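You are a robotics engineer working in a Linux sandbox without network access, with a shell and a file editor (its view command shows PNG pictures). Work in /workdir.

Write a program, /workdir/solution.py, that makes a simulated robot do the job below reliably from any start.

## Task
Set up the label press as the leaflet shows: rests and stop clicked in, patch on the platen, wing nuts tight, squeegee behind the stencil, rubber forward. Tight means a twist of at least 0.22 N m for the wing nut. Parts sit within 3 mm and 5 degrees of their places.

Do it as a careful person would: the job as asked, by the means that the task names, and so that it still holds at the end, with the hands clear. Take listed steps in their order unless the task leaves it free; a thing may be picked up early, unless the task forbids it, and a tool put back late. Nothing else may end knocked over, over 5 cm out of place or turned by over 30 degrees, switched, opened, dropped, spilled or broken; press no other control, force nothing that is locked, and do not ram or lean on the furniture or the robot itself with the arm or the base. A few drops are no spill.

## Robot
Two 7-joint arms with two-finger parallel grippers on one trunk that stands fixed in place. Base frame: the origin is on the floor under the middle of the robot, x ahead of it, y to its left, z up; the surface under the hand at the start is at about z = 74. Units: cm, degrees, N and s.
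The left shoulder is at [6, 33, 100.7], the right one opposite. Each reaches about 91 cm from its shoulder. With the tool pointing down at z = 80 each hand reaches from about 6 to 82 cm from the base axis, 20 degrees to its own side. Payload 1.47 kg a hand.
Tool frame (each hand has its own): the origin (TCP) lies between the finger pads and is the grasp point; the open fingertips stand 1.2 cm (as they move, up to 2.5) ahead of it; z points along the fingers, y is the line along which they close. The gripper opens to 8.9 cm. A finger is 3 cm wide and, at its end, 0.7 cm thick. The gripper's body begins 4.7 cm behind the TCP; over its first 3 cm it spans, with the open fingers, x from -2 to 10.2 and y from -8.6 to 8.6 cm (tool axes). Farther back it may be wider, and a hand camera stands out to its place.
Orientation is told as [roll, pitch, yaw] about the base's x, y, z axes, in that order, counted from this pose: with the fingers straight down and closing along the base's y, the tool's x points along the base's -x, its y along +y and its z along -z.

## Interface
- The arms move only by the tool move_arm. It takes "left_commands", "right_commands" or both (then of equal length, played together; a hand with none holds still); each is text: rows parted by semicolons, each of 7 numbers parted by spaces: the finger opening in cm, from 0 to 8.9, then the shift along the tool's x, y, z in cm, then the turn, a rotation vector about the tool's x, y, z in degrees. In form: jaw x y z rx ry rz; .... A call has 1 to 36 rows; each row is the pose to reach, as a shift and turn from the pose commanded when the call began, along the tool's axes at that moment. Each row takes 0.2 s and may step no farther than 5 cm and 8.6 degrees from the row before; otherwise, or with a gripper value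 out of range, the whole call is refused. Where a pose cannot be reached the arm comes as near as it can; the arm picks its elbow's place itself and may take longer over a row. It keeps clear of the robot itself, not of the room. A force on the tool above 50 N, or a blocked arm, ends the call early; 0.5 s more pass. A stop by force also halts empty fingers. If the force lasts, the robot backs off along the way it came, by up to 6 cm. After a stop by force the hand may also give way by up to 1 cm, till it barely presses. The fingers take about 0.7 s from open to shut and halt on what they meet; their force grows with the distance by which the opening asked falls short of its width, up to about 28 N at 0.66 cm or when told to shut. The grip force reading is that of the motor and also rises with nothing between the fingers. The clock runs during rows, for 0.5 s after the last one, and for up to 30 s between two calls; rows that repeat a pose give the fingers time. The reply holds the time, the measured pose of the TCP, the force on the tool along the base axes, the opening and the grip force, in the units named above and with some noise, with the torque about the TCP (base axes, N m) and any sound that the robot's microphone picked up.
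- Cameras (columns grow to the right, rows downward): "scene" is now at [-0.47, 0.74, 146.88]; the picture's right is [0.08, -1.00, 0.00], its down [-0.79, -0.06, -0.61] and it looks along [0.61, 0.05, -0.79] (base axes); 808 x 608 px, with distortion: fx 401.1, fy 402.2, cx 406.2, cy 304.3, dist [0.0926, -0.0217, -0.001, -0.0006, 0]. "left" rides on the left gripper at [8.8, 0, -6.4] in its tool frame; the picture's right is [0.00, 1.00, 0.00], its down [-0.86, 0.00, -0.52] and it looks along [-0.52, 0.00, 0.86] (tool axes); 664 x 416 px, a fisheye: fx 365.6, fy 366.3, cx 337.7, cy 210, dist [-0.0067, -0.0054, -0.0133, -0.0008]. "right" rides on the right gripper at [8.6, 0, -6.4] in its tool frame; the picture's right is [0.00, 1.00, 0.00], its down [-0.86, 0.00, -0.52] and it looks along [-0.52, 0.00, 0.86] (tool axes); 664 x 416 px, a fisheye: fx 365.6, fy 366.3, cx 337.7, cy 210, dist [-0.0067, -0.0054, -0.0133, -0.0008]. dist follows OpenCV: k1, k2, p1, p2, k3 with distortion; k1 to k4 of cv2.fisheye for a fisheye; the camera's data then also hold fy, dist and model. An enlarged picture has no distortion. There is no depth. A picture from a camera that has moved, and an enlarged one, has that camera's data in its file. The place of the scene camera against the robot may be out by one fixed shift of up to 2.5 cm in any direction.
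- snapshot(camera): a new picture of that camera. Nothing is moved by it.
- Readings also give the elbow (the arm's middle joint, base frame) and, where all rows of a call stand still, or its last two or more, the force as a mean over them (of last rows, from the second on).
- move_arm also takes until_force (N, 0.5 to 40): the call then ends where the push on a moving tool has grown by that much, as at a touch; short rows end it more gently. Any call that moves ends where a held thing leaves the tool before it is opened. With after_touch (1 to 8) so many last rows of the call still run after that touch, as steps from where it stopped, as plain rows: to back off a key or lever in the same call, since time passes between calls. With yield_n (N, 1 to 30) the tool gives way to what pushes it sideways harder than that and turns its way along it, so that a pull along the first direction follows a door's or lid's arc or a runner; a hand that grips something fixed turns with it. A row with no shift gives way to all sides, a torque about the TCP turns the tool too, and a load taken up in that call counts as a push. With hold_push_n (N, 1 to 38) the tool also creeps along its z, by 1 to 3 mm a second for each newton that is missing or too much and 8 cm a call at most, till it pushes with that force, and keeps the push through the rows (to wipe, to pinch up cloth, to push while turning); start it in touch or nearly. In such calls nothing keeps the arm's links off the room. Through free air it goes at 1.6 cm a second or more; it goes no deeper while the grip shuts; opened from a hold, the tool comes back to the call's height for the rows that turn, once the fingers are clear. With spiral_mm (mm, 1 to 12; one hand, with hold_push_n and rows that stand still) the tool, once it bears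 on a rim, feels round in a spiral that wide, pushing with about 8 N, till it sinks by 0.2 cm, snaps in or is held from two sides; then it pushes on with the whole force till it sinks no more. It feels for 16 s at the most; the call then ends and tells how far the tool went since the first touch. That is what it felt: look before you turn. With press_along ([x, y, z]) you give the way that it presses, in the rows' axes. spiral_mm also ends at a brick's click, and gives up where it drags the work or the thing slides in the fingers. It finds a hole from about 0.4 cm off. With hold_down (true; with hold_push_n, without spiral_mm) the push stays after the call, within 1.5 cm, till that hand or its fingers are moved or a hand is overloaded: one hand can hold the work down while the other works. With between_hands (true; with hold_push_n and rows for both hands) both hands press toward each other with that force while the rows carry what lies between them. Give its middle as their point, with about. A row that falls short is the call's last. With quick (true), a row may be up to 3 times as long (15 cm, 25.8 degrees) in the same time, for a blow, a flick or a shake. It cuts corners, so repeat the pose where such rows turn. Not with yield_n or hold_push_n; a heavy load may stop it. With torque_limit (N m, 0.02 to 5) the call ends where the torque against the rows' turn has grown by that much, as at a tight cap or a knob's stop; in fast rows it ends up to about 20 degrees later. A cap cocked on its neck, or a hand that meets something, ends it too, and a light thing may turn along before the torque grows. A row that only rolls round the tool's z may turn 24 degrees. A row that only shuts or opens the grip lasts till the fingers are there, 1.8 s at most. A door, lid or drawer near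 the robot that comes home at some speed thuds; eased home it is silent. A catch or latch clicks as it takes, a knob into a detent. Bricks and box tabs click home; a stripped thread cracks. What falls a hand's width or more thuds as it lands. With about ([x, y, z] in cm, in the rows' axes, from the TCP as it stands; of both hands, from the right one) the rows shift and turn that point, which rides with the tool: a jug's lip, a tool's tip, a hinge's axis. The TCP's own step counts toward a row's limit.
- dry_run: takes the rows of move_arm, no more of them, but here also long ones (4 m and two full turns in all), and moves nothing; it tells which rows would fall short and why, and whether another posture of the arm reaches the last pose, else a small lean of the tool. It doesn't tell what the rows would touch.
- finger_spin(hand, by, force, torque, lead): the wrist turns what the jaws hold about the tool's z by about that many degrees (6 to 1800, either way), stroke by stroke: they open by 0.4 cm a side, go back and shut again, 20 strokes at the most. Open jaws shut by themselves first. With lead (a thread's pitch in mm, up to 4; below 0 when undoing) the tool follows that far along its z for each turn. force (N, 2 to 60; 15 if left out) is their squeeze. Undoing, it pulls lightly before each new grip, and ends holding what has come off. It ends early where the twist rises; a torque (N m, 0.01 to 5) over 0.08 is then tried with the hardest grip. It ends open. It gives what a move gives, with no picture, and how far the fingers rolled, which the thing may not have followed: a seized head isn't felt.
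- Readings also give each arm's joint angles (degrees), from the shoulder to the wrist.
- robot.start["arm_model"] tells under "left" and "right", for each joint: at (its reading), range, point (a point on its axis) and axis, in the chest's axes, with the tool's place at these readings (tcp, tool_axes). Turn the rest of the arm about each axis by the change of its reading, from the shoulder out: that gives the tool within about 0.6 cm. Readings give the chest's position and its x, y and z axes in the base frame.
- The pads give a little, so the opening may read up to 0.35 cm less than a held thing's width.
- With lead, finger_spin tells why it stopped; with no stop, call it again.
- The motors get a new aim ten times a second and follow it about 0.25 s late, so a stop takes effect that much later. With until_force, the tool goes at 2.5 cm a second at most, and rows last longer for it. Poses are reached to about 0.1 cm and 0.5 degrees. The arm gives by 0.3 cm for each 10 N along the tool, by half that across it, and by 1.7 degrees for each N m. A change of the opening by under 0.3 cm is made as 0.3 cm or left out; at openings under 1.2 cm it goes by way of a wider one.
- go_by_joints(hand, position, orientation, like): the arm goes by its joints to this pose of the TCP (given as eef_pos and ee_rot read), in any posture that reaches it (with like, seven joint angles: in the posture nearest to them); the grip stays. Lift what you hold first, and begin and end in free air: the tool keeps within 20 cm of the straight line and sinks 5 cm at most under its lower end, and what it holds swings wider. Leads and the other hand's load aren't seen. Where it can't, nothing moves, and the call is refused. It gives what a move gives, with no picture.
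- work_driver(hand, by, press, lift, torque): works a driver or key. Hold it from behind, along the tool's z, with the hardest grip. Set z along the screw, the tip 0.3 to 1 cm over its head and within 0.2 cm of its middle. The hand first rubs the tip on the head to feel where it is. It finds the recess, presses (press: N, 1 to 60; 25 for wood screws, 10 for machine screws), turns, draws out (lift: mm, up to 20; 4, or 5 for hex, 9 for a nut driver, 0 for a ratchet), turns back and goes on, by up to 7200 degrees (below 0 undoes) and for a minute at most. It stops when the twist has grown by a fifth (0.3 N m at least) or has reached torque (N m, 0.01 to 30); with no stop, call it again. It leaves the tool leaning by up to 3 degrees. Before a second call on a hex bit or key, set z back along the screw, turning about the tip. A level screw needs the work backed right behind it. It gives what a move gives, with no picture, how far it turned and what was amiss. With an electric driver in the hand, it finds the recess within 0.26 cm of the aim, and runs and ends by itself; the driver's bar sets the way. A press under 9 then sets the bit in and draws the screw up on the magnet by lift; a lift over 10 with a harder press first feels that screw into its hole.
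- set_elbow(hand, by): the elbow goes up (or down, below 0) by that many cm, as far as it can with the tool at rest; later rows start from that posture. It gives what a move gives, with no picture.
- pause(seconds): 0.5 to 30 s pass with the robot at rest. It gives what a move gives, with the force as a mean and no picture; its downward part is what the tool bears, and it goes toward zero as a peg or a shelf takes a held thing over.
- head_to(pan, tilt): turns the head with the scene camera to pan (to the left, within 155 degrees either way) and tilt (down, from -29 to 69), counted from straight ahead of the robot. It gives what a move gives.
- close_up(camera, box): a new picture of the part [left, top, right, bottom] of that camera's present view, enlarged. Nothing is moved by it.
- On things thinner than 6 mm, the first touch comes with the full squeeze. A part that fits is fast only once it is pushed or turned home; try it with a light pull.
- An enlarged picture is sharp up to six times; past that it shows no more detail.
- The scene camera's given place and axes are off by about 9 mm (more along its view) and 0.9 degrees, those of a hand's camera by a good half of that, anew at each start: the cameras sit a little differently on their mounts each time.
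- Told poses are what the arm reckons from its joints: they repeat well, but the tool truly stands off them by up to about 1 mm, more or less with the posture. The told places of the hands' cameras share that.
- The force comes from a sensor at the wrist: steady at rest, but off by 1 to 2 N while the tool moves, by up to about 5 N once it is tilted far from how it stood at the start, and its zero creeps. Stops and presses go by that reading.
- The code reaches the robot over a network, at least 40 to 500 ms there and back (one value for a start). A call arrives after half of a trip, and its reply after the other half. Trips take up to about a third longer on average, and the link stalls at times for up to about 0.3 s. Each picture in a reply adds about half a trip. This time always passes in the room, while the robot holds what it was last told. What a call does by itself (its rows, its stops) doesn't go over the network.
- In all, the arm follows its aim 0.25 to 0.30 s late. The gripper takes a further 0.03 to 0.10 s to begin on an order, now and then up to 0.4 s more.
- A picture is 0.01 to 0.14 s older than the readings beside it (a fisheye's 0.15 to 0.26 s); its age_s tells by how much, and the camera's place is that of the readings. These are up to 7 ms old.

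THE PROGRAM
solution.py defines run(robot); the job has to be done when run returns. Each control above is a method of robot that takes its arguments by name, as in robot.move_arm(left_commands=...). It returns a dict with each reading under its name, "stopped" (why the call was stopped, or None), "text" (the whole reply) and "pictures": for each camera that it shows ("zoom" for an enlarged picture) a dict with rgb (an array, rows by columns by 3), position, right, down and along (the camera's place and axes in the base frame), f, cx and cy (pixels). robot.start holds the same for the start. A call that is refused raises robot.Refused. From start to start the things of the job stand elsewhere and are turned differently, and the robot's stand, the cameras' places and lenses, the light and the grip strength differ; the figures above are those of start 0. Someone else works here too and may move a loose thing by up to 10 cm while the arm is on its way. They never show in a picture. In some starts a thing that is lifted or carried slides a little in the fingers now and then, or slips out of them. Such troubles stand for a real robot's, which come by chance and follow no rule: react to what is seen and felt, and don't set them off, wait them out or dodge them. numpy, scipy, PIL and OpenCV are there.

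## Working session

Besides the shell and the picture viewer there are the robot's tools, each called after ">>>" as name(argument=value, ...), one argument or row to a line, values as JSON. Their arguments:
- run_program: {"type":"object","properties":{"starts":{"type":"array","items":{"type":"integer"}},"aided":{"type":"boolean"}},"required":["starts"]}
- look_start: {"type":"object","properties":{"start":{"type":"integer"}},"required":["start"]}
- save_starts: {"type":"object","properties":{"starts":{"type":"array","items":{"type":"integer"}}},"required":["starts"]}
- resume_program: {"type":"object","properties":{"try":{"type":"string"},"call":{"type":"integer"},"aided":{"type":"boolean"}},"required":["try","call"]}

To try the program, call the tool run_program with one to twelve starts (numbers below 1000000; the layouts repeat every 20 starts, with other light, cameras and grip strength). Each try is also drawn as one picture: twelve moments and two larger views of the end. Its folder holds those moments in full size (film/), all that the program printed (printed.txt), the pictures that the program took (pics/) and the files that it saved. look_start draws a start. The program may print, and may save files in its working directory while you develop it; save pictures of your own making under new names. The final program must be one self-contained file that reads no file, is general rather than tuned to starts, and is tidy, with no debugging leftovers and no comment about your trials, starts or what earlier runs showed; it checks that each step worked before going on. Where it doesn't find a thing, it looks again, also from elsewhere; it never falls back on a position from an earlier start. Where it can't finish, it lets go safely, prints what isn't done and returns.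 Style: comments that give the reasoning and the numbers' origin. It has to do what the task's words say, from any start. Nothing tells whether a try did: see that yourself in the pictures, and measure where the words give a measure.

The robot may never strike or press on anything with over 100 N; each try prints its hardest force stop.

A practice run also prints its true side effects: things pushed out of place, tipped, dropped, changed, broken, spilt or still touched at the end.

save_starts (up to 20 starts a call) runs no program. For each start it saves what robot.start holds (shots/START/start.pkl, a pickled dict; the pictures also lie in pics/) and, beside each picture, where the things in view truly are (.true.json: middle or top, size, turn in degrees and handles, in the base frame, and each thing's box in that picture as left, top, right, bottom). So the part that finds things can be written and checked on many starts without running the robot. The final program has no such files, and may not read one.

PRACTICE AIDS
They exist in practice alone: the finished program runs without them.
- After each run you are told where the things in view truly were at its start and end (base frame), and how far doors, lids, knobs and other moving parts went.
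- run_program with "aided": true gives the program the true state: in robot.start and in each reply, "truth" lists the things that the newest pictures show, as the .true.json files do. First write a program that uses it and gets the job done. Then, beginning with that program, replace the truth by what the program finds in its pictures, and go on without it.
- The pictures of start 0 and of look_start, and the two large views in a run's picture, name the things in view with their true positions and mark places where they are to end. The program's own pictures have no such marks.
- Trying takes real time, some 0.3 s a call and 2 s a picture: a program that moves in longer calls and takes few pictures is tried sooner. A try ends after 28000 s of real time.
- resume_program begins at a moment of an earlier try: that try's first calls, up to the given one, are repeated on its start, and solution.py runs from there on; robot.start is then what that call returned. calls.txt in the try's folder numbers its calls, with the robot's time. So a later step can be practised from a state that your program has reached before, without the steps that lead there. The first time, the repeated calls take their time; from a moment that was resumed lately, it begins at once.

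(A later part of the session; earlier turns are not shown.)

>>> run_program(
  starts=[2],
)

```text
start 2: the program ran to its end; ended at 9 s after 14 calls; force stops 0; side effects: none; picture: runs/002_start2/film.png
truly, at the start (base frame, cm): white platen middle [32.8, 36.1, 75.1], turned -97.0 degrees; black patch middle [47.2, -31.2, 75.8], turned -69.0 degrees; orange spacer middle [25.3, 20.9, 74.4], turned -82.0 degrees; orange spacer middle [28.6, -22.2, 74.4], turned 22.0 degrees; violet label screen middle [49.9, 42.0, 74.9], turned 177.0 degrees; clamp bar middle [23.7, 46.4, 74.5], turned -92.0 degrees; label squeegee middle [33.2, -11.3, 74.8], turned -81.0 degrees; red screen rest middle [60.2, -9.8, 76.6], turned -97.0 degrees; red screen rest middle [59.6, -14.8, 76.6], turned -97.0 degrees; yellow side stop middle [59.0, -19.8, 77.4], turned -97.0 degrees; wing nut middle [45.3, -7.3, 75.1], turned -90.0 degrees; wing nut middle [51.0, -10.3, 74.9], turned -49.0 degrees; blue hinge plate middle [54.1, 10.0, 79.3], turned to 70.0 degrees (shut 0.0, open 70.0); patch rest middle [47.2, -31.2, 74.8], turned -69.0 degrees; stop holder middle [59.6, -14.8, 75.0], turned -97.0 degrees; press leaflet middle [76.3, 16.7, 87.3], turned -87.0 degrees
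truly, at the end (base frame, cm): white platen middle [32.8, 36.1, 75.1], turned -97.0 degrees; black patch middle [47.2, -31.2, 75.8], turned -69.0 degrees; orange spacer middle [25.3, 20.9, 74.4], turned -82.0 degrees; orange spacer middle [28.6, -22.2, 74.4], turned 22.0 degrees; violet label screen middle [49.9, 42.0, 74.9], turned 177.0 degrees; clamp bar middle [23.7, 46.4, 74.5], turned -92.0 degrees; label squeegee middle [33.2, -11.3, 74.8], turned -81.0 degrees; red screen rest middle [60.2, -9.8, 76.6], turned -97.0 degrees; red screen rest middle [59.6, -14.8, 76.6], turned -97.0 degrees; yellow side stop middle [59.0, -19.8, 77.4], turned -97.0 degrees; wing nut middle [45.3, -7.3, 75.1], turned -90.0 degrees; wing nut middle [51.0, -10.3, 74.9], turned -49.0 degrees; patch rest middle [47.2, -31.2, 74.8], turned -69.0 degrees
truly, parts that move: blue hinge plate turns from 0 (shut) to 70 (open) degrees: 70 at the start, 70 to 70 on the way, 70 at the end
time_s: 2.4
left_eef_pos: [35.03, 45.0, 105.0]
left_ee_rot: [-0.1, 0.1, 0.2]
left_contact_force: [0.2, 0.1, 0.1]
left_wrist_torque: [-0.03, 0.02, 0.01]
left_finger_gap: 8.88
left_grasp_force: 0.0
left_joint angles: [43.1, -51.4, -42.7, 130.4, -32.0, 91.9, -167.9]
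left_elbow: [-6.48, 49.61, 122.01]
right_eef_pos: [40.96, -21.59, 106.63]
right_ee_rot: [0.0, -0.1, 0.0]
right_contact_force: [0.0, 0.7, 0.4]
right_wrist_torque: [-0.1, 0.0, 0.0]
right_finger_gap: 8.88
right_grasp_force: 0.0
right_joint angles: [78.5, -34.5, -45.0, 120.9, -23.7, 85.4, -139.0]
right_elbow: [6.9, -46.98, 127.0]
chest position: [-0.02, 0.01, 100.7]
chest axes: [[1.0, 0.0, 0.0], [0.0, 1.0, 0.0], [0.0, 0.0, 1.0]]
head pan, tilt: [9.9, 59.0]
time_s: 5.2
left_eef_pos: [35.08, 44.87, 105.0]
left_ee_rot: [-0.1, 0.1, 0.2]
left_contact_force: [-0.1, 0.0, 0.1]
left_wrist_torque: [0.0, -0.01, -0.01]
left_finger_gap: 8.88
left_grasp_force: 0.0
left_joint angles: [43.2, -51.3, -42.7, 130.4, -31.9, 91.9, -167.8]
left_elbow: [-6.48, 49.61, 122.01]
right_eef_pos: [34.96, -45.02, 105.01]
right_ee_rot: [0.2, 0.1, 0.1]
right_contact_force: [0.7, 0.4, 0.4]
right_wrist_torque: [-0.06, 0.11, 0.0]
right_finger_gap: 8.88
right_grasp_force: 0.0
right_joint angles: [57.1, -62.6, -46.2, 128.8, -40.6, 101.0, -157.9]
right_elbow: [-4.0, -55.49, 117.4]
chest position: [-0.02, 0.01, 100.7]
chest axes: [[1.0, 0.0, 0.0], [0.0, 1.0, 0.0], [0.0, 0.0, 1.0]]
head pan, tilt: [8.0, 40.1] dict_keys([])
391.5669331632238 297.6898383143633
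3.71 times; it has an f, cx and cy of its own {'position': array([  1.07,   1.57, 149.18]), 'right': array([ 0.1383, -0.9904,  0.    ]), 'down': array([-0.6383, -0.0891, -0.7646]), 'along': array([ 0.7572,  0.1057, -0.6445]), 'f': 1168.2, 'cx': 458.4, 'cy': 330.8, 'age_s': 0.035, 'rgb': (609, 808, 3)}
```

```bash
cd /workdir; ls -R runs/002_start2; cat runs/002_start2/calls.txt
```

```text
runs/002_start2:
calls.txt
e_scene.png
film
film.png
pics
printed.txt
solution.py

runs/002_start2/film:
00_0s.png
01_0s.png
02_5s.png
03_5s.png
04_5s.png
05_5s.png
06_5s.png
07_5s.png
08_5s.png
09_5s.png
10_9s.png
11_9s.png

runs/002_start2/pics:
000_left.json
000_left.png
000_right.json
000_right.png
000_scene.json
000_scene.png
005_scene.json
005_scene.png
006_zoom.json
006_zoom.png
007_zoom.json
007_zoom.png
008_zoom.json
008_zoom.png
009_zoom.json
009_zoom.png
010_zoom.json
010_zoom.png
011_zoom.json
011_zoom.png
012_zoom.json
012_zoom.png
013_zoom.json
013_zoom.png
014_zoom.json
014_zoom.png
015_zoom.json
015_zoom.png
1 2.4 s go_by_joints
2 3.9 s go_by_joints
3 5.2 s head_to
4 5.4 s snapshot
5 6.1 s close_up
6 6.3 s close_up
7 6.6 s close_up
8 6.9 s close_up
9 7.2 s close_up
10 7.5 s close_up
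11 7.7 s close_up
12 8.0 s close_up
13 8.2 s close_up
14 8.5 s close_up
```

View /workdir/runs/002_start2/film.png

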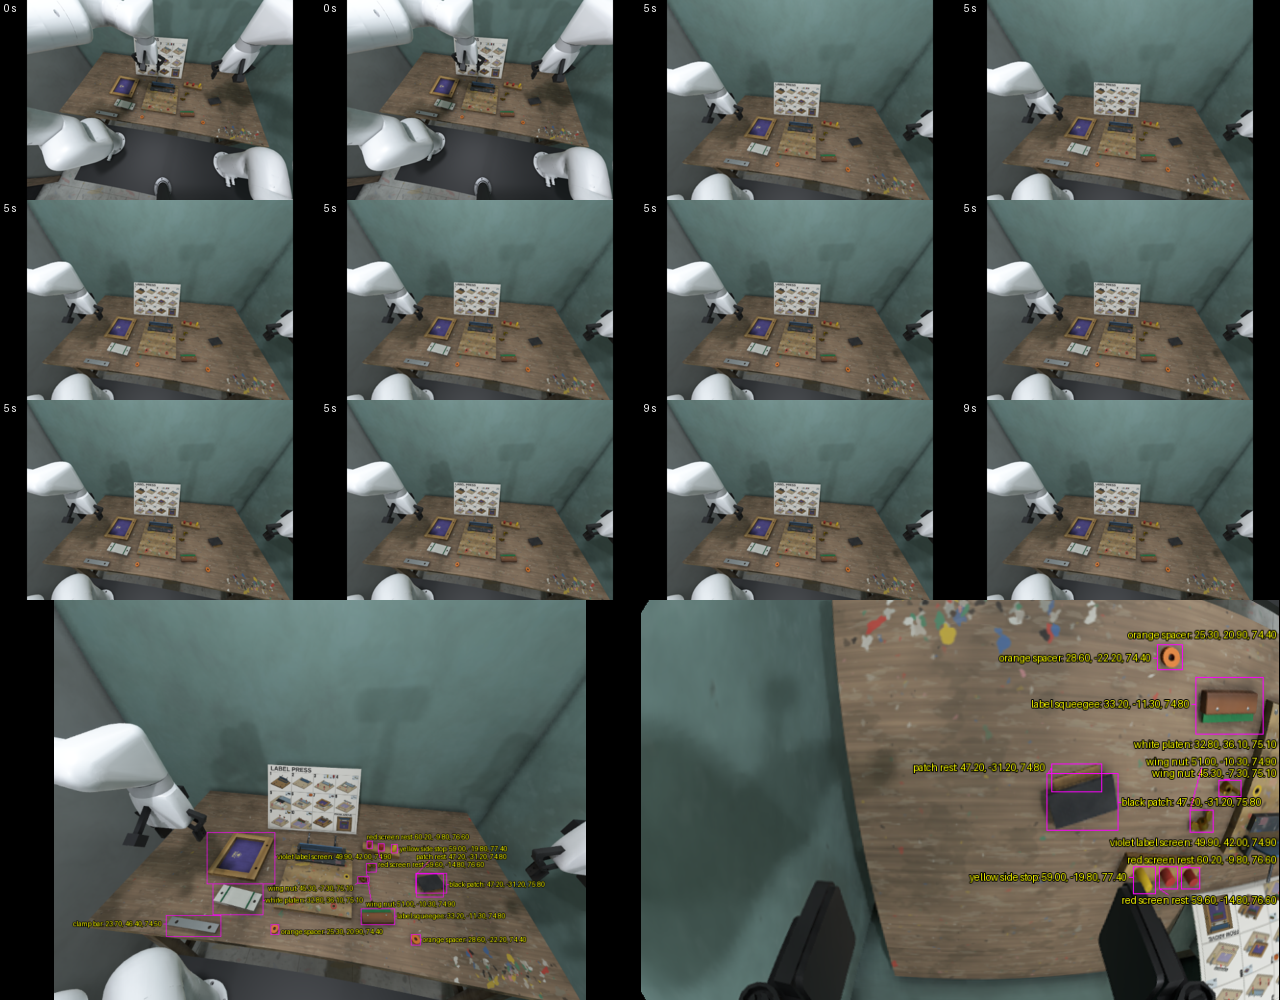

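View /workdir/runs/002_start2/pics/006_zoom.png

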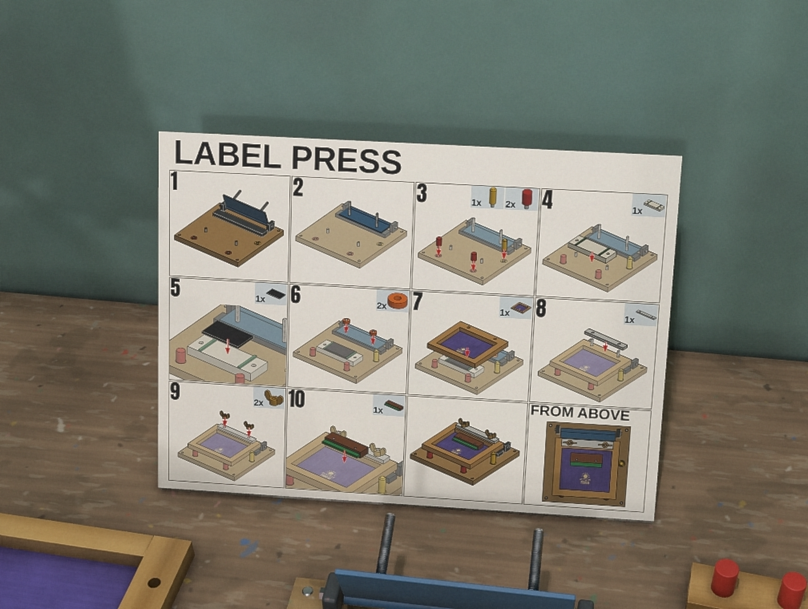

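View /workdir/runs/002_start2/pics/011_zoom.png

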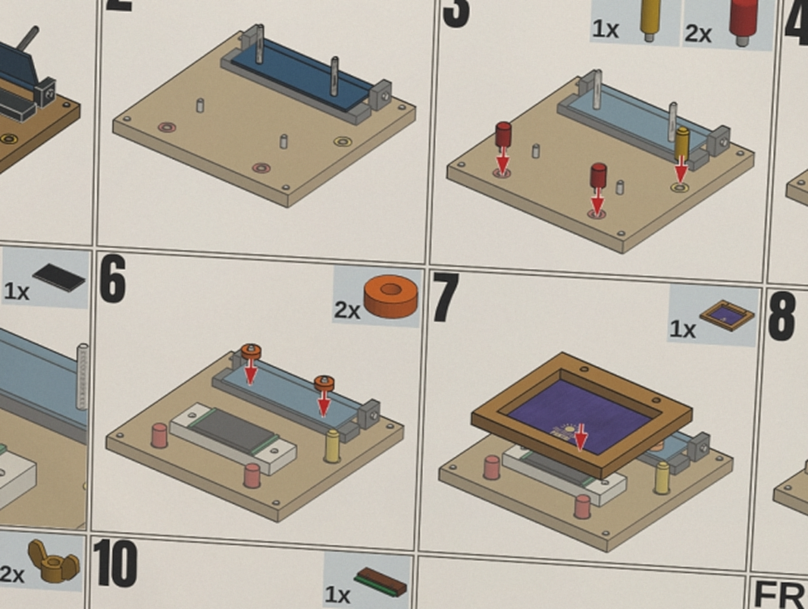

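View /workdir/runs/002_start2/pics/015_zoom.png

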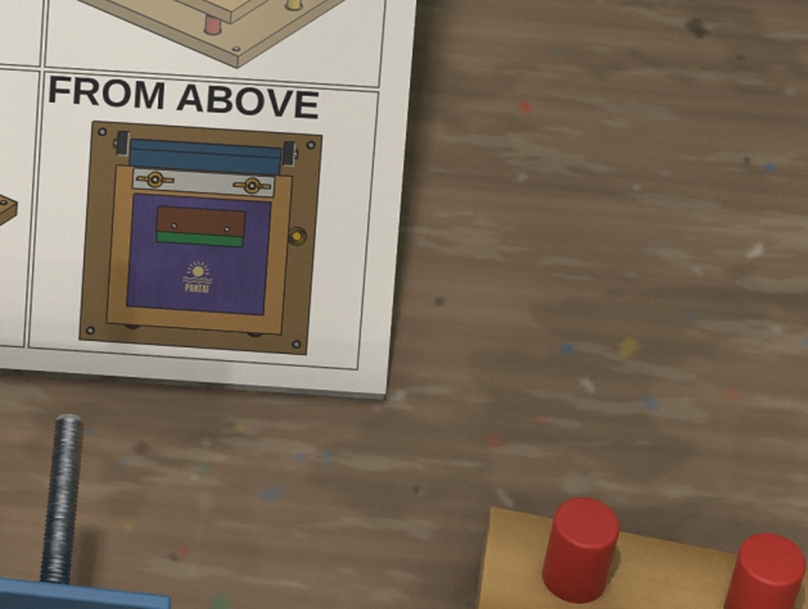

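View /workdir/runs/002_start2/pics/014_zoom.png

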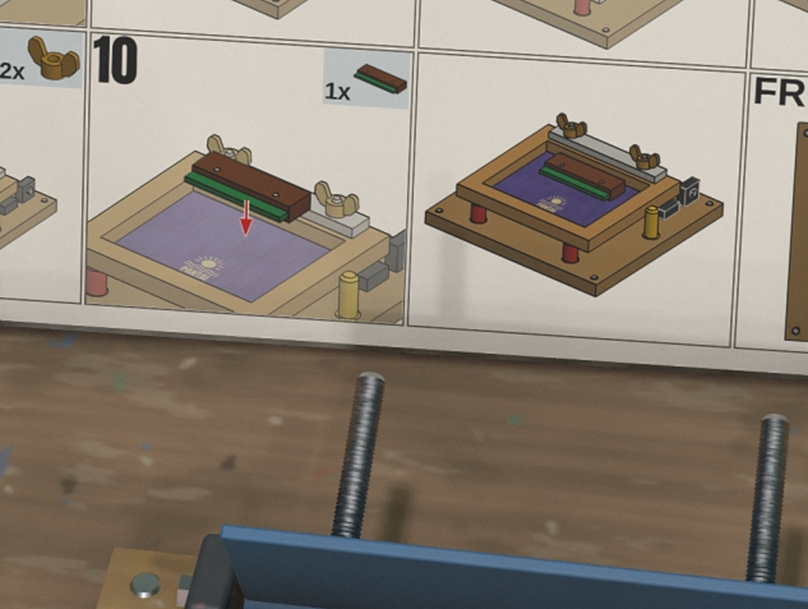

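View /workdir/runs/002_start2/pics/010_zoom.png

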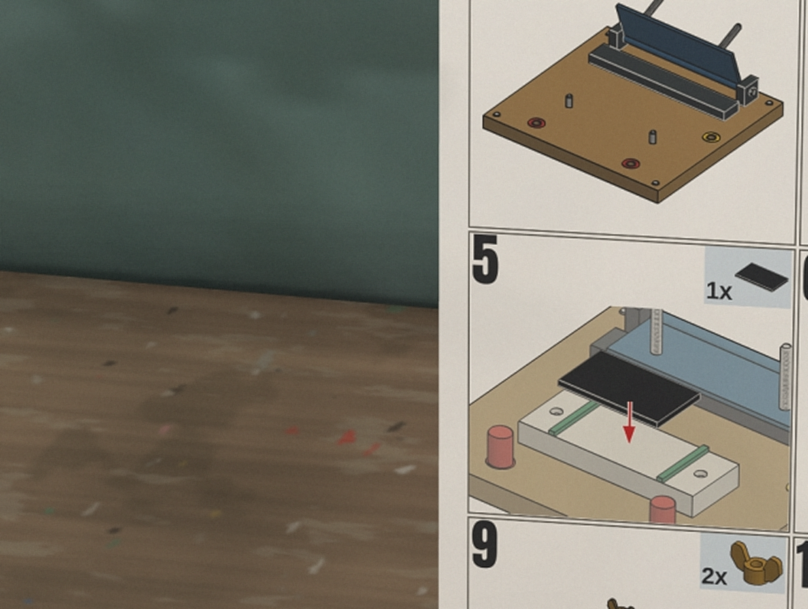

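>>> look_start(
  start=2,
)

```text
time_s: 0.0
left_eef_pos: [43.2, 16.67, 104.7]
left_ee_rot: [0.1, 0.0, 0.1]
left_contact_force: [0.0, 0.0, 0.0]
left_wrist_torque: [0.0, 0.0, 0.0]
left_finger_gap: 8.88
left_grasp_force: 0.1
left_joint angles: [39.8, -14.7, -14.2, 118.5, -3.8, 75.7, -152.9]
left_elbow: [4.9, 35.58, 130.29]
right_eef_pos: [40.96, -21.62, 106.63]
right_ee_rot: [0.0, -0.1, -0.1]
right_contact_force: [0.0, 0.0, 0.0]
right_wrist_torque: [0.0, 0.0, 0.0]
right_finger_gap: 8.88
right_grasp_force: 0.1
right_joint angles: [78.5, -34.5, -45.0, 120.9, -23.7, 85.4, -139.0]
right_elbow: [6.9, -46.98, 127.0]
chest position: [-0.02, 0.01, 100.7]
chest axes: [[1.0, -0.0002, 0.0], [0.0002, 1.0, 0.0], [0.0, 0.0, 1.0]]
head pan, tilt: [9.9, 59.0]
pictures: runs/003_start2/pics/000_scene.png, runs/003_start2/pics/000_right.png, runs/003_start2/pics/000_left.png
```

View /workdir/runs/003_start2/pics/000_left.png

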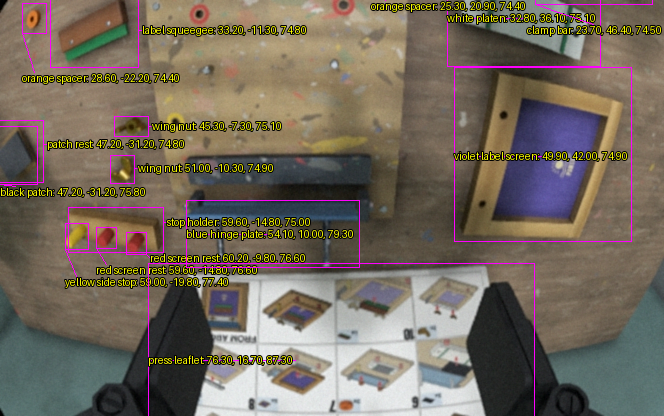

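View /tmp/m0.png

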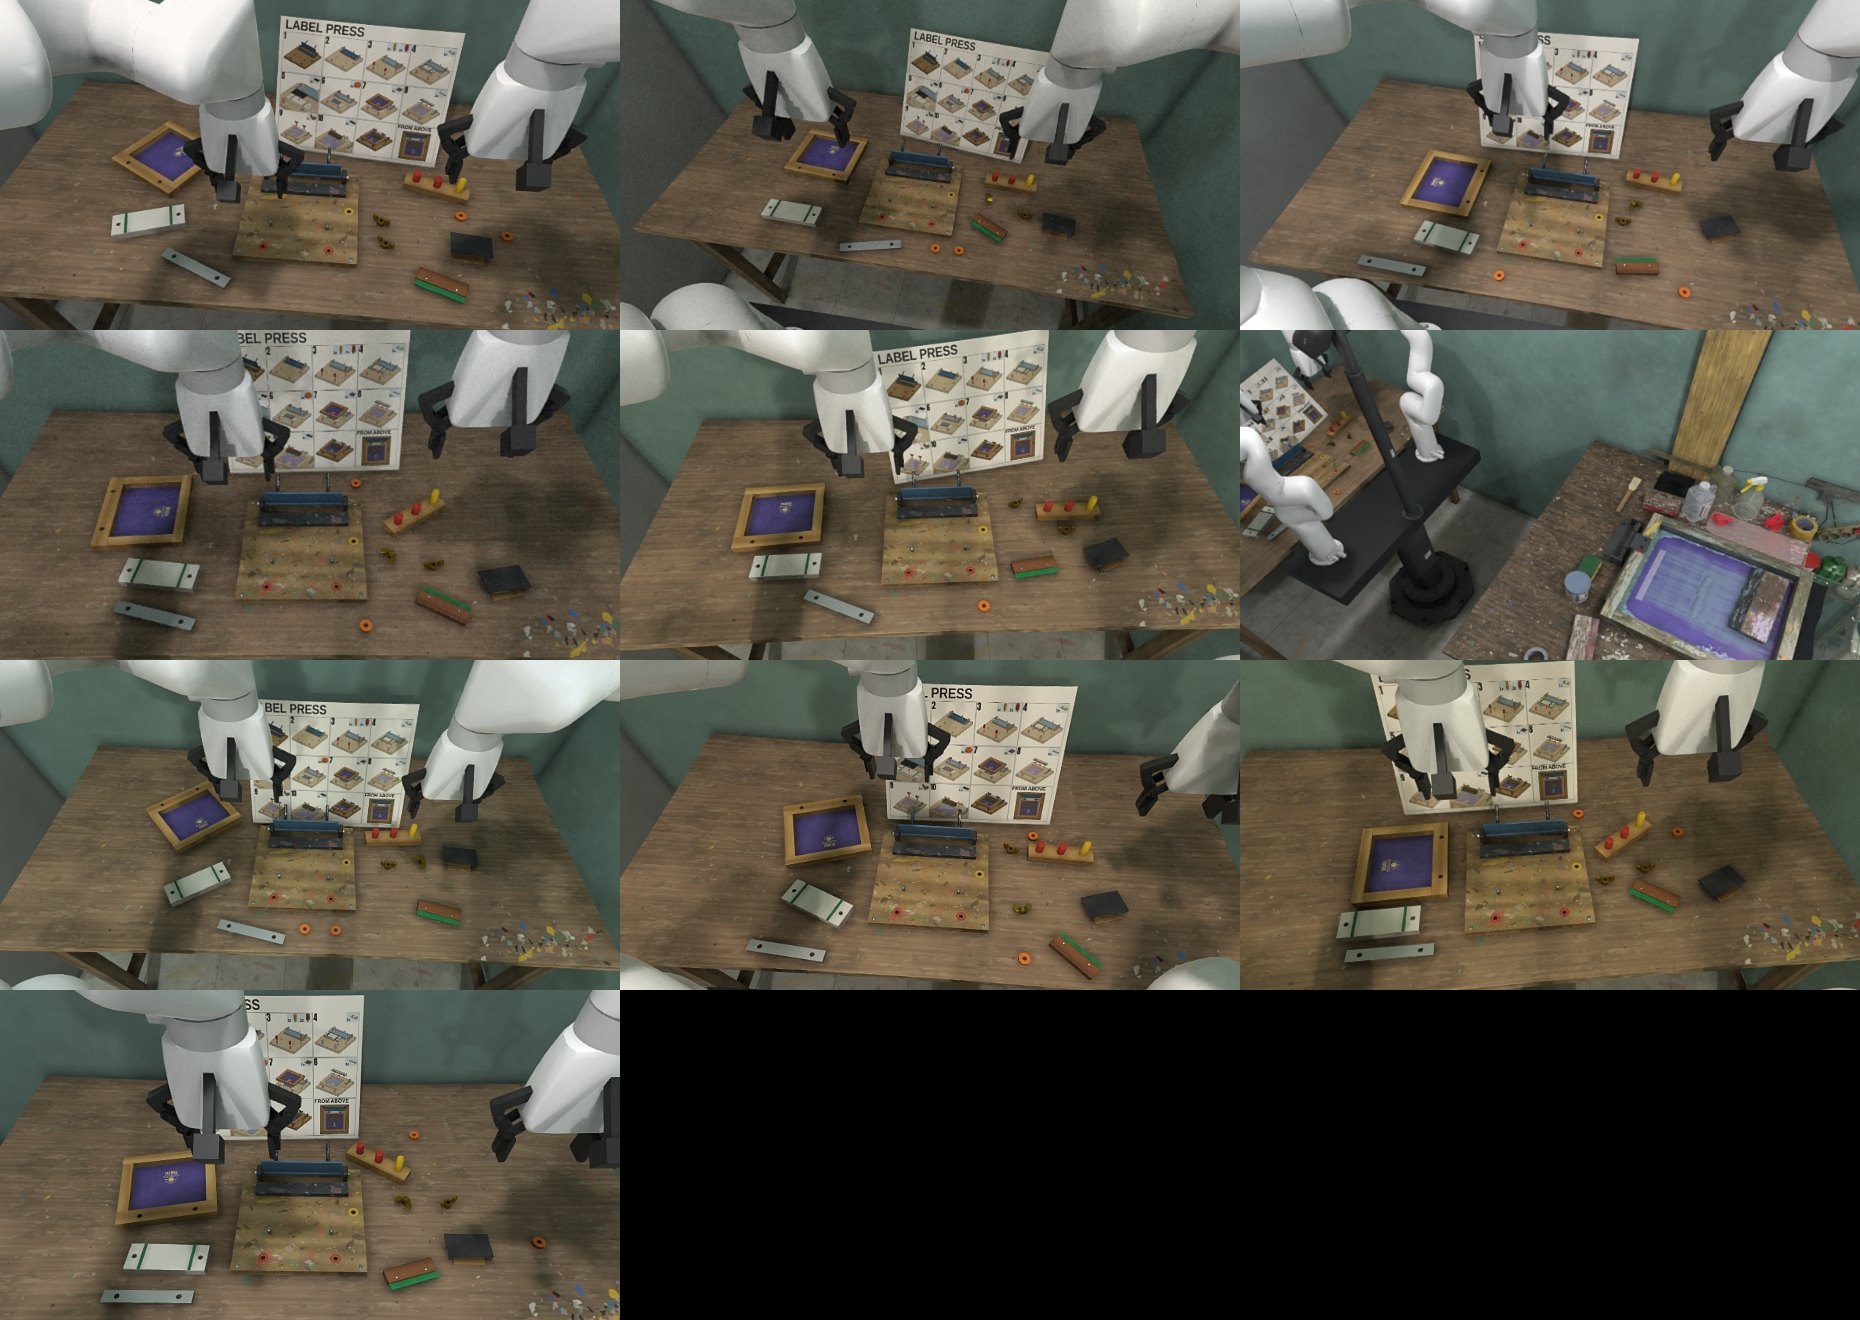

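View /tmp/m1.png

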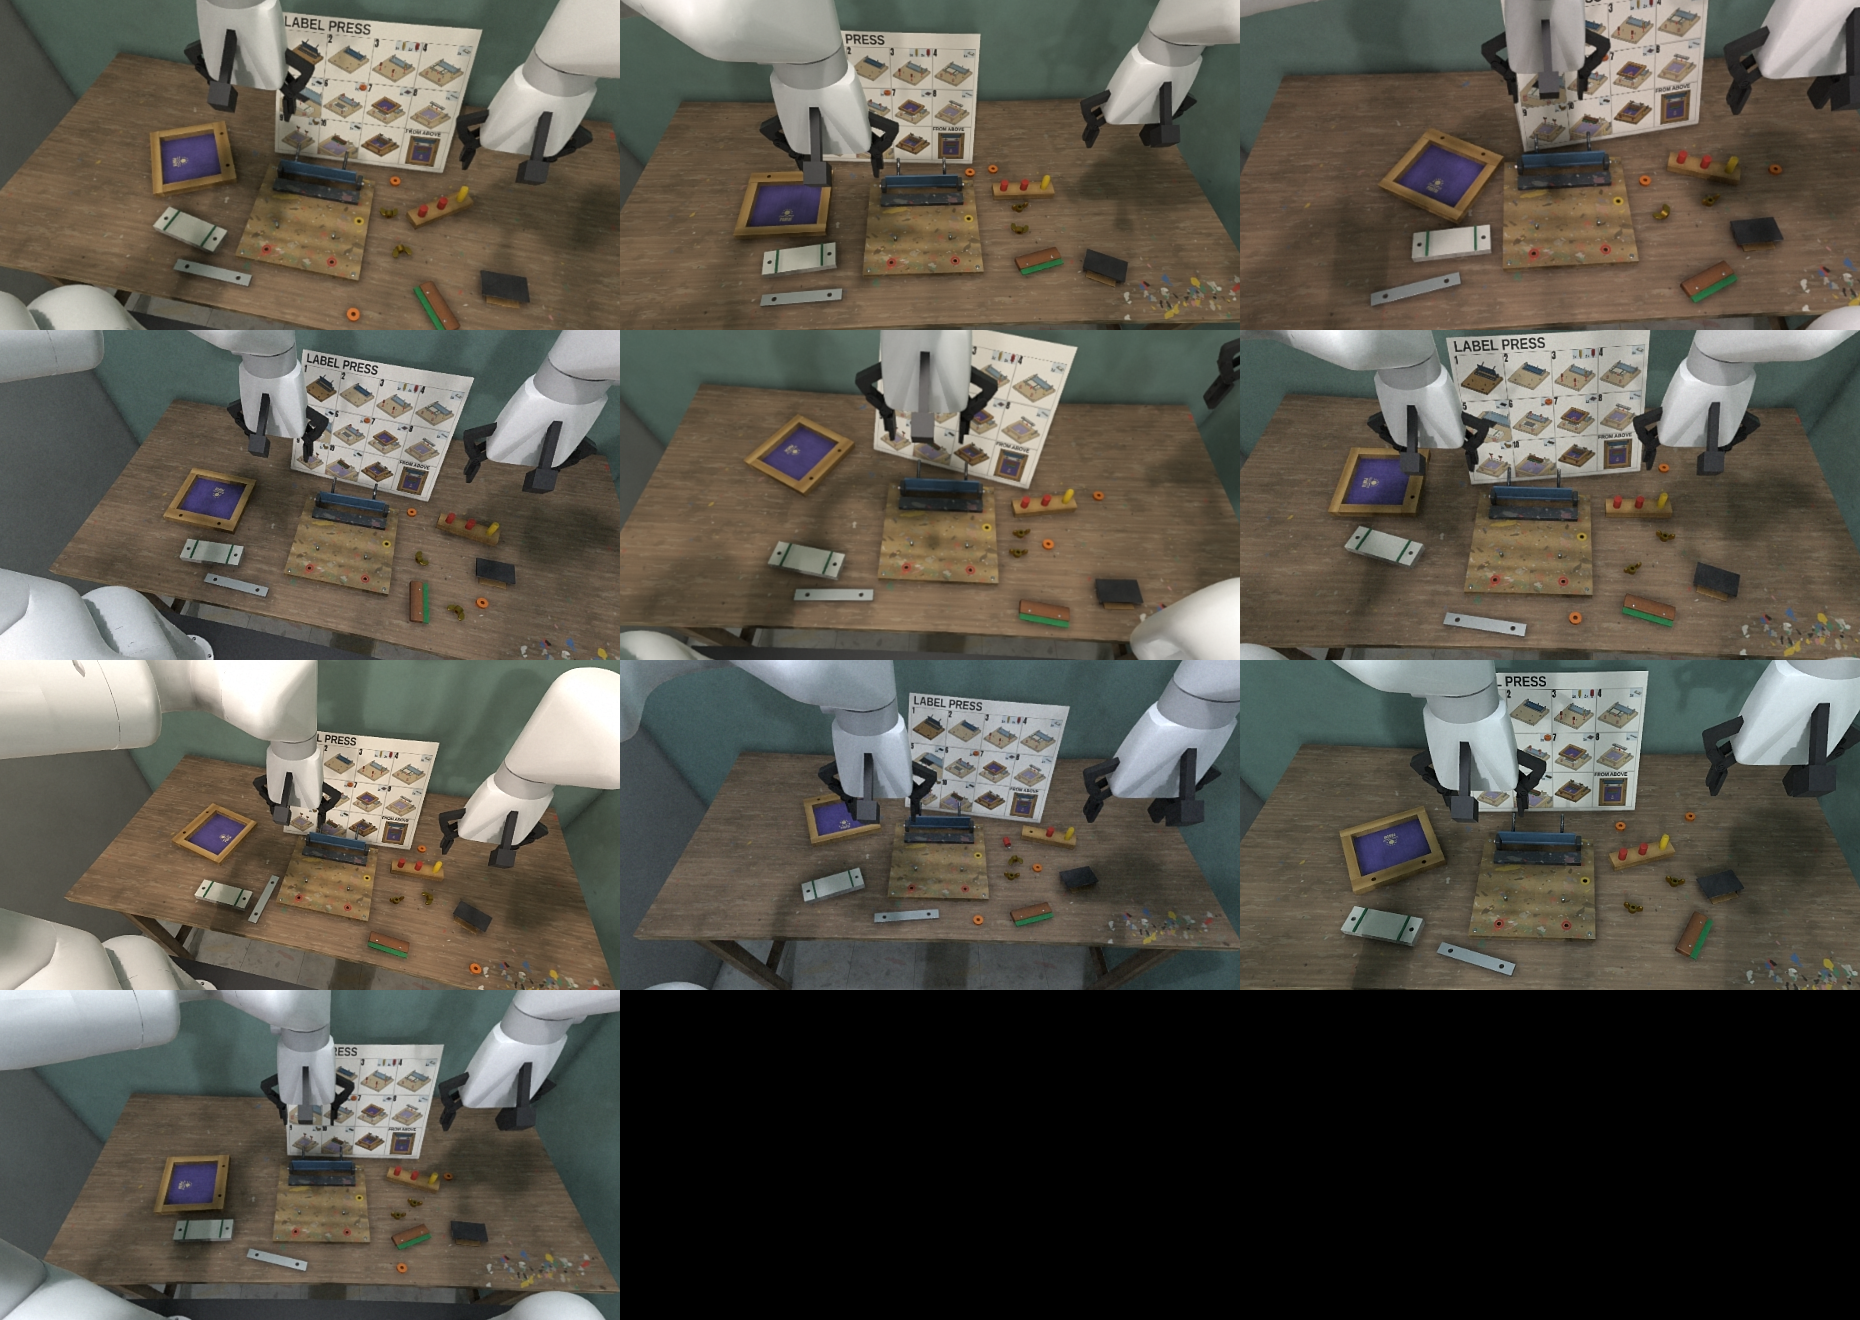

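```bash
cd /workdir; python3 - <<'E'
import pickle,json
import numpy as np
for i in range(20):
    s=pickle.load(open(f'shots/{i}/start.pkl','rb'))
    print(i,list(s['pictures'].keys()),s['head pan, tilt'],s['left_eef_pos'],s['right_eef_pos'],s['chest position'])
    for c,p in s['pictures'].items():
        print('    ',c,p['rgb'].shape,p['position'],p['along'],p['f'],p['cx'],p['cy'],p.get('dist'),p.get('model'))
for i in range(20):
    t=json.load(open(f'/workdir/shots/{i}/pics/000_scene.true.json'))
    for th in t['things']:
        if th.get('tilt',0)!=0: print(i,th)
E
```

```text
0 ['scene', 'right', 'left'] [4.4, 52.5] [43.51, 15.81, 100.1] [42.42, -18.49, 106.51] [0.02, -0.01, 100.71]
     scene (608, 808, 3) [ -0.47   0.74 146.88] [ 0.6071  0.0463 -0.7932] 401.1 406.2 304.3 [ 0.0926 -0.0217 -0.001  -0.0006  0.    ] radial
     right (416, 664, 3) [ 33.89 -18.45 112.82] [ 5.169e-01 -8.000e-04 -8.561e-01] 365.6 337.7 210.0 [-0.0067 -0.0054 -0.0133 -0.0008] fisheye
     left (416, 664, 3) [ 34.69  15.79 106.46] [ 5.179e-01 -8.000e-04 -8.555e-01] 365.6 337.7 210.0 [-0.0067 -0.0054 -0.0133 -0.0008] fisheye
1 ['scene', 'right', 'left'] [9.1, 56.1] [37.46, 27.19, 108.79] [44.57, -12.52, 104.41] [0.01, -0.0, 100.7]
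     scene (608, 808, 3) [ -1.11   1.46 146.29] [ 0.5507  0.0884 -0.83  ] 297.4 406.2 304.3 [ 0.0926 -0.0217 -0.001  -0.0006  0.    ] radial
     right (416, 664, 3) [ 35.89 -12.54 110.85] [ 5.173e-01  1.000e-04 -8.557e-01] 365.6 337.7 210.0 [-0.0067 -0.0054 -0.0133 -0.0008] fisheye
     left (416, 664, 3) [ 28.85  27.21 115.27] [ 5.163e-01  2.000e-04 -8.565e-01] 365.6 337.7 210.0 [-0.0067 -0.0054 -0.0133 -0.0008] fisheye
2 ['scene', 'right', 'left'] [9.9, 59.0] [43.2, 16.67, 104.7] [40.96, -21.62, 106.63] [-0.02, 0.01, 100.7]
     scene (608, 808, 3) [ -1.6    1.5  145.84] [ 0.5081  0.0886 -0.8568] 314.5 406.2 304.3 [ 0.0926 -0.0217 -0.001  -0.0006  0.    ] radial
     right (416, 664, 3) [ 32.32 -21.67 113.07] [ 5.193e-01 -8.000e-04 -8.546e-01] 365.6 337.7 210.0 [-0.0067 -0.0054 -0.0133 -0.0008] fisheye
     left (416, 664, 3) [ 34.56  16.67 111.17] [ 0.5189  0.0022 -0.8549] 365.6 337.7 210.0 [-0.0067 -0.0054 -0.0133 -0.0008] fisheye
3 ['scene', 'right', 'left'] [1.1, 56.2] [44.15, 13.96, 102.35] [42.08, -19.43, 108.56] [-0.0, -0.01, 100.7]
     scene (608, 808, 3) [ -1.01   0.18 146.28] [ 0.5568  0.0107 -0.8305] 398.5 406.2 304.3 [ 0.0926 -0.0217 -0.001  -0.0006  0.    ] radial
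     right (416, 664, 3) [ 33.5  -19.4  114.98] [ 0.5174 -0.0029 -0.8558] 365.6 337.7 210.0 [-0.0067 -0.0054 -0.0133 -0.0008] fisheye
     left (416, 664, 3) [ 35.5   13.95 108.82] [ 5.163e-01 -1.000e-04 -8.564e-01] 365.6 337.7 210.0 [-0.0067 -0.0054 -0.0133 -0.0008] fisheye
4 ['scene', 'right', 'left'] [-1.3, 57.6] [44.85, 11.41, 102.35] [40.1, -23.07, 108.28] [-0.0, -0.01, 100.7]
     scene (608, 808, 3) [ -1.25  -0.21 146.04] [ 0.535  -0.0122 -0.8448] 347.3 406.2 304.3 [ 0.0926 -0.0217 -0.001  -0.0006  0.    ] radial
     right (416, 664, 3) [ 31.49 -23.1  114.7 ] [ 5.192e-01  5.000e-04 -8.546e-01] 365.6 337.7 210.0 [-0.0067 -0.0054 -0.0133 -0.0008] fisheye
     left (416, 664, 3) [ 36.18  11.45 108.79] [ 0.5183  0.0012 -0.8552] 365.6 337.7 210.0 [-0.0067 -0.0054 -0.0133 -0.0008] fisheyeTraceback (most recent call last):
  File "<stdin>", line 5, in <module>
KeyError: 'head pan, tilt'
```

View /workdir/shots/5/pics/000_scene.png

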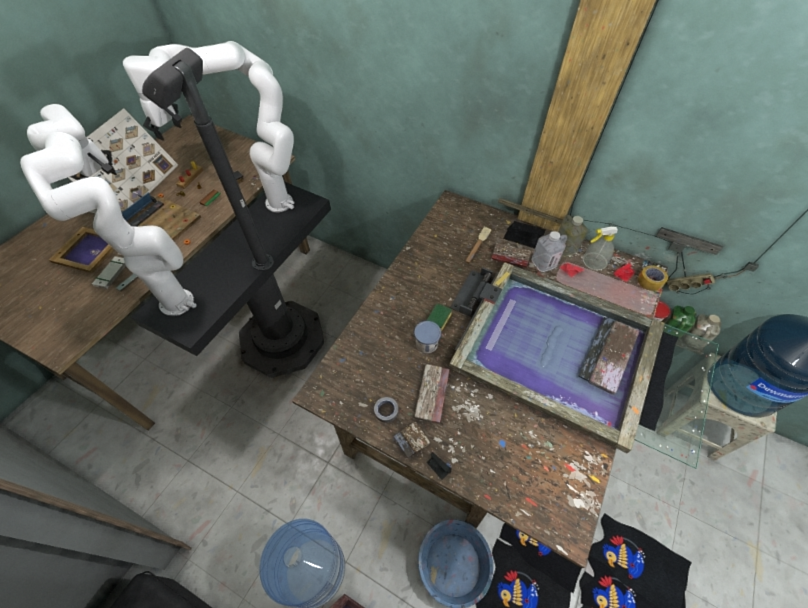

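```bash
cd /workdir; python3 - <<'E'
import pickle,json
import numpy as np
for i in range(20):
    s=pickle.load(open(f'shots/{i}/start.pkl','rb'))
    print(i,list(s['pictures'].keys()),s.get('head pan, tilt'),s['left_eef_pos'],s['right_eef_pos'],s['chest position'])
    for c,p in s['pictures'].items():
        if c=='scene' or i==5: print('    ',c,p['rgb'].shape,p['position'],p['along'],p['f'],p['cx'],p['cy'],p.get('dist'),p.get('model'))
for i in range(20):
    t=json.load(open(f'/workdir/shots/{i}/pics/000_scene.true.json'))
    for th in t['things']:
        if th.get('tilt',0)!=0: print(i,th)
E
```

```text
0 ['scene', 'right', 'left'] [4.4, 52.5] [43.51, 15.81, 100.1] [42.42, -18.49, 106.51] [0.02, -0.01, 100.71]
     scene (608, 808, 3) [ -0.47   0.74 146.88] [ 0.6071  0.0463 -0.7932] 401.1 406.2 304.3 [ 0.0926 -0.0217 -0.001  -0.0006  0.    ] radial
1 ['scene', 'right', 'left'] [9.1, 56.1] [37.46, 27.19, 108.79] [44.57, -12.52, 104.41] [0.01, -0.0, 100.7]
     scene (608, 808, 3) [ -1.11   1.46 146.29] [ 0.5507  0.0884 -0.83  ] 297.4 406.2 304.3 [ 0.0926 -0.0217 -0.001  -0.0006  0.    ] radial
2 ['scene', 'right', 'left'] [9.9, 59.0] [43.2, 16.67, 104.7] [40.96, -21.62, 106.63] [-0.02, 0.01, 100.7]
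     scene (608, 808, 3) [ -1.6    1.5  145.84] [ 0.5081  0.0886 -0.8568] 314.5 406.2 304.3 [ 0.0926 -0.0217 -0.001  -0.0006  0.    ] radial
3 ['scene', 'right', 'left'] [1.1, 56.2] [44.15, 13.96, 102.35] [42.08, -19.43, 108.56] [-0.0, -0.01, 100.7]
     scene (608, 808, 3) [ -1.01   0.18 146.28] [ 0.5568  0.0107 -0.8305] 398.5 406.2 304.3 [ 0.0926 -0.0217 -0.001  -0.0006  0.    ] radial
4 ['scene', 'right', 'left'] [-1.3, 57.6] [44.85, 11.41, 102.35] [40.1, -23.07, 108.28] [-0.0, -0.01, 100.7]
     scene (608, 808, 3) [ -1.25  -0.21 146.04] [ 0.535  -0.0122 -0.8448] 347.3 406.2 304.3 [ 0.0926 -0.0217 -0.001  -0.0006  0.    ] radial
5 ['scene', 'right', 'left'] None [44.3, 13.15, 105.64] [41.87, -19.71, 107.77] [-0.01, 0.0, 100.7]
     scene (608, 808, 3) [-124.68   83.44  227.59] [ 0.2695 -0.5033 -0.821 ] 450.5 406.2 304.3 [ 0.0926 -0.0217 -0.001  -0.0006  0.    ] radial
     right (416, 664, 3) [ 33.21 -19.63 114.19] [ 0.5182 -0.0014 -0.8552] 365.6 337.7 210.0 [-0.0067 -0.0054 -0.0133 -0.0008] fisheye
     left (416, 664, 3) [ 35.7   13.13 112.09] [ 5.180e-01  7.000e-04 -8.554e-01] 365.6 337.7 210.0 [-0.0067 -0.0054 -0.0133 -0.0008] fisheye
6 ['scene', 'right', 'left'] [1.8, 57.9] [44.15, 13.91, 104.03] [45.81, -21.56, 99.3] [-0.01, -0.01, 100.7]
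     scene (608, 808, 3) [ -1.3    0.28 146.01] [ 0.5314  0.0168 -0.847 ] 326.6 406.2 304.3 [ 0.0926 -0.0217 -0.001  -0.0006  0.    ] radial
7 ['scene', 'right', 'left'] [3.6, 58.4] [48.47, 10.87, 101.85] [41.75, -33.29, 102.98] [-0.01, -0.01, 100.71]
     scene (608, 808, 3) [ -1.38   0.56 145.93] [ 0.5236  0.0332 -0.8513] 350.9 406.2 304.3 [ 0.0926 -0.0217 -0.001  -0.0006  0.    ] radial
8 ['scene', 'right', 'left'] [-5.9, 55.8] [45.43, 8.75, 104.62] [40.6, -22.19, 109.21] [0.01, -0.0, 100.69]
     scene (608, 808, 3) [ -1.    -0.95 146.34] [ 0.5587 -0.0576 -0.8274] 399.3 406.2 304.3 [ 0.0926 -0.0217 -0.001  -0.0006  0.    ] radial
9 ['scene', 'right', 'left'] [1.1, 54.9] [37.17, 12.35, 107.36] [37.72, -26.65, 106.54] [0.01, -0.01, 100.7]
     scene (608, 808, 3) [ -0.81   0.18 146.47] [ 0.5742  0.011  -0.8186] 403.2 406.2 304.3 [ 0.0926 -0.0217 -0.001  -0.0006  0.    ] radial
10 ['scene', 'right', 'left'] [11.9, 58.0] [40.75, 21.91, 107.6] [43.69, -15.29, 100.55] [-0.01, -0.01, 100.71]
     scene (608, 808, 3) [ -1.51   1.83 145.98] [ 0.518   0.1089 -0.8484] 367.5 406.2 304.3 [ 0.0926 -0.0217 -0.001  -0.0006  0.    ] radial
11 ['scene', 'right', 'left'] [-0.8, 55.8] [37.51, 10.97, 107.43] [47.84, -34.2, 102.3] [-0.01, -0.01, 100.71]
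     scene (608, 808, 3) [-9.5000e-01 -1.3000e-01  1.4635e+02] [ 0.5626 -0.0084 -0.8267] 362.6 406.2 304.3 [ 0.0926 -0.0217 -0.001  -0.0006  0.    ] radial
12 ['scene', 'right', 'left'] [-3.9, 57.8] [46.23, -2.19, 104.19] [35.39, -29.75, 110.1] [0.02, -0.0, 100.71]
     scene (608, 808, 3) [ -1.3   -0.6  146.01] [ 0.5312 -0.0364 -0.8464] 402.2 406.2 304.3 [ 0.0926 -0.0217 -0.001  -0.0006  0.    ] radial
13 ['scene', 'right', 'left'] [12.4, 59.9] [42.44, 18.49, 104.56] [41.98, -19.51, 105.81] [0.0, 0.0, 100.69]
     scene (608, 808, 3) [ -1.82   1.84 145.7 ] [ 0.4905  0.1075 -0.8648] 315.1 406.2 304.3 [ 0.0926 -0.0217 -0.001  -0.0006  0.    ] radial
14 ['scene', 'right', 'left'] [2.1, 62.0] [39.0, 2.63, 108.97] [48.19, -44.26, 108.19] [-0.01, 0.01, 100.71]
     scene (608, 808, 3) [ -2.     0.31 145.39] [ 0.4692  0.0175 -0.8829] 345.5 406.2 304.3 [ 0.0926 -0.0217 -0.001  -0.0006  0.    ] radial
15 ['scene', 'right', 'left'] [1.8, 58.3] [42.51, 18.37, 100.49] [42.01, -19.47, 102.33] [-0.0, -0.0, 100.69]
     scene (608, 808, 3) [ -1.37   0.29 145.94] [ 0.5247  0.0167 -0.8511] 384.0 406.2 304.3 [ 0.0926 -0.0217 -0.001  -0.0006  0.    ] radial
16 ['scene', 'right', 'left'] [12.5, 57.0] [43.05, 17.03, 102.39] [42.51, -18.33, 101.45] [-0.0, 0.02, 100.72]
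     scene (608, 808, 3) [ -1.36   1.97 146.14] [ 0.5314  0.118  -0.8389] 282.9 406.2 304.3 [ 0.0926 -0.0217 -0.001  -0.0006  0.    ] radial
17 ['scene', 'right', 'left'] [0.8, 56.5] [38.08, 9.19, 108.2] [36.61, -28.41, 109.87] [-0.01, -0.01, 100.7]
     scene (608, 808, 3) [-1.0600e+00  1.3000e-01  1.4623e+02] [ 0.5522  0.008  -0.8337] 318.5 406.2 304.3 [ 0.0926 -0.0217 -0.001  -0.0006  0.    ] radial
18 ['scene', 'right', 'left'] [3.0, 57.9] [37.88, 9.82, 106.17] [38.43, -25.79, 110.22] [0.0, -0.02, 100.7]
     scene (608, 808, 3) [ -1.31   0.47 146.  ] [ 0.5302  0.0279 -0.8474] 369.7 406.2 304.3 [ 0.0926 -0.0217 -0.001  -0.0006  0.    ] radial
19 ['scene', 'right', 'left'] [0.8, 59.1] [46.19, 2.94, 103.97] [40.79, -27.25, 107.43] [-0.01, 0.0, 100.7]
     scene (608, 808, 3) [-1.4900e+00  1.1000e-01  1.4582e+02] [ 0.5138  0.0067 -0.8579] 283.5 406.2 304.3 [ 0.0926 -0.0217 -0.001  -0.0006  0.    ] radial
1 {'name': 'wing nut', 'centre': [55.9, -6.9, 74.9], 'size': [4.2, 1.8, 2.3], 'yaw': 178.0, 'tilt': 90, 'foot_top_z': [74.0, 75.8], 'box': [453, 273, 462, 285]}
2 {'name': 'wing nut', 'centre': [51.0, -10.3, 74.9], 'size': [4.2, 1.8, 2.3], 'yaw': -49.0, 'tilt': 90, 'foot_top_z': [74.0, 75.8], 'box': [479, 280, 493, 291]}
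3 {'name': 'wing nut', 'centre': [46.9, -13.4, 74.9], 'size': [4.2, 1.8, 2.3], 'yaw': -155.0, 'tilt': 90, 'foot_top_z': [74.0, 75.8], 'box': [470, 298, 486, 314]}
5 {'name': 'wing nut', 'centre': [48.7, -14.6, 74.9], 'size': [4.2, 1.8, 2.3], 'yaw': -161.0, 'tilt': 90, 'foot_top_z': [74.0, 75.8], 'box': [176, 191, 186, 197]}
6 {'name': 'wing nut', 'centre': [51.4, -25.6, 74.9], 'size': [4.2, 1.8, 2.3], 'yaw': -150.0, 'tilt': 90, 'foot_top_z': [74.0, 75.8], 'box': [502, 276, 516, 289]}
7 {'name': 'wing nut', 'centre': [37.3, -15.6, 74.9], 'size': [4.2, 1.8, 2.3], 'yaw': 98.0, 'tilt': 90, 'foot_top_z': [74.0, 75.8], 'box': [482, 323, 502, 334]}
9 {'name': 'wing nut', 'centre': [53.5, -17.0, 74.9], 'size': [4.2, 1.8, 2.3], 'yaw': -135.0, 'tilt': 90, 'foot_top_z': [74.0, 75.8], 'box': [484, 286, 502, 300]}
10 {'name': 'wing nut', 'centre': [40.0, -5.9, 74.9], 'size': [4.2, 1.8, 2.3], 'yaw': -64.0, 'tilt': 90, 'foot_top_z': [74.0, 75.8], 'box': [482, 324, 502, 338]}
10 {'name': 'wing nut', 'centre': [49.4, -2.2, 74.9], 'size': [4.2, 1.8, 2.3], 'yaw': 98.0, 'tilt': 90, 'foot_top_z': [74.0, 75.8], 'box': [470, 287, 488, 299]}
11 {'name': 'wing nut', 'centre': [47.4, -22.8, 74.9], 'size': [4.2, 1.8, 2.3], 'yaw': 76.0, 'tilt': 90, 'foot_top_z': [74.0, 75.8], 'box': [481, 303, 498, 314]}
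12 {'name': 'wing nut', 'centre': [42.1, -24.9, 74.9], 'size': [4.2, 1.8, 2.3], 'yaw': 130.0, 'tilt': 90, 'foot_top_z': [74.0, 75.8], 'box': [502, 284, 520, 300]}
13 {'name': 'wing nut', 'centre': [43.0, -15.0, 74.9], 'size': [4.2, 1.8, 2.3], 'yaw': 35.0, 'tilt': 90, 'foot_top_z': [74.0, 75.8], 'box': [505, 301, 519, 316]}
13 {'name': 'wing nut', 'centre': [30.6, -23.6, 74.9], 'size': [4.2, 1.8, 2.3], 'yaw': -128.0, 'tilt': 90, 'foot_top_z': [74.0, 75.8], 'box': [537, 354, 554, 371]}
16 {'name': 'wing nut', 'centre': [47.7, -18.6, 74.9], 'size': [4.2, 1.8, 2.3], 'yaw': -160.0, 'tilt': 90, 'foot_top_z': [74.0, 75.8], 'box': [511, 312, 523, 325]}
17 {'name': 'red screen rest', 'centre': [60.3, -19.8, 74.9], 'size': [1.8, 1.8, 3.7], 'yaw': 10.0, 'tilt': 90, 'foot_top_z': [74.0, 75.8], 'box': [472, 257, 481, 269]}
17 {'name': 'wing nut', 'centre': [54.1, -21.4, 74.9], 'size': [4.2, 1.8, 2.3], 'yaw': -80.0, 'tilt': 90, 'foot_top_z': [74.0, 75.8], 'box': [478, 275, 493, 285]}
```

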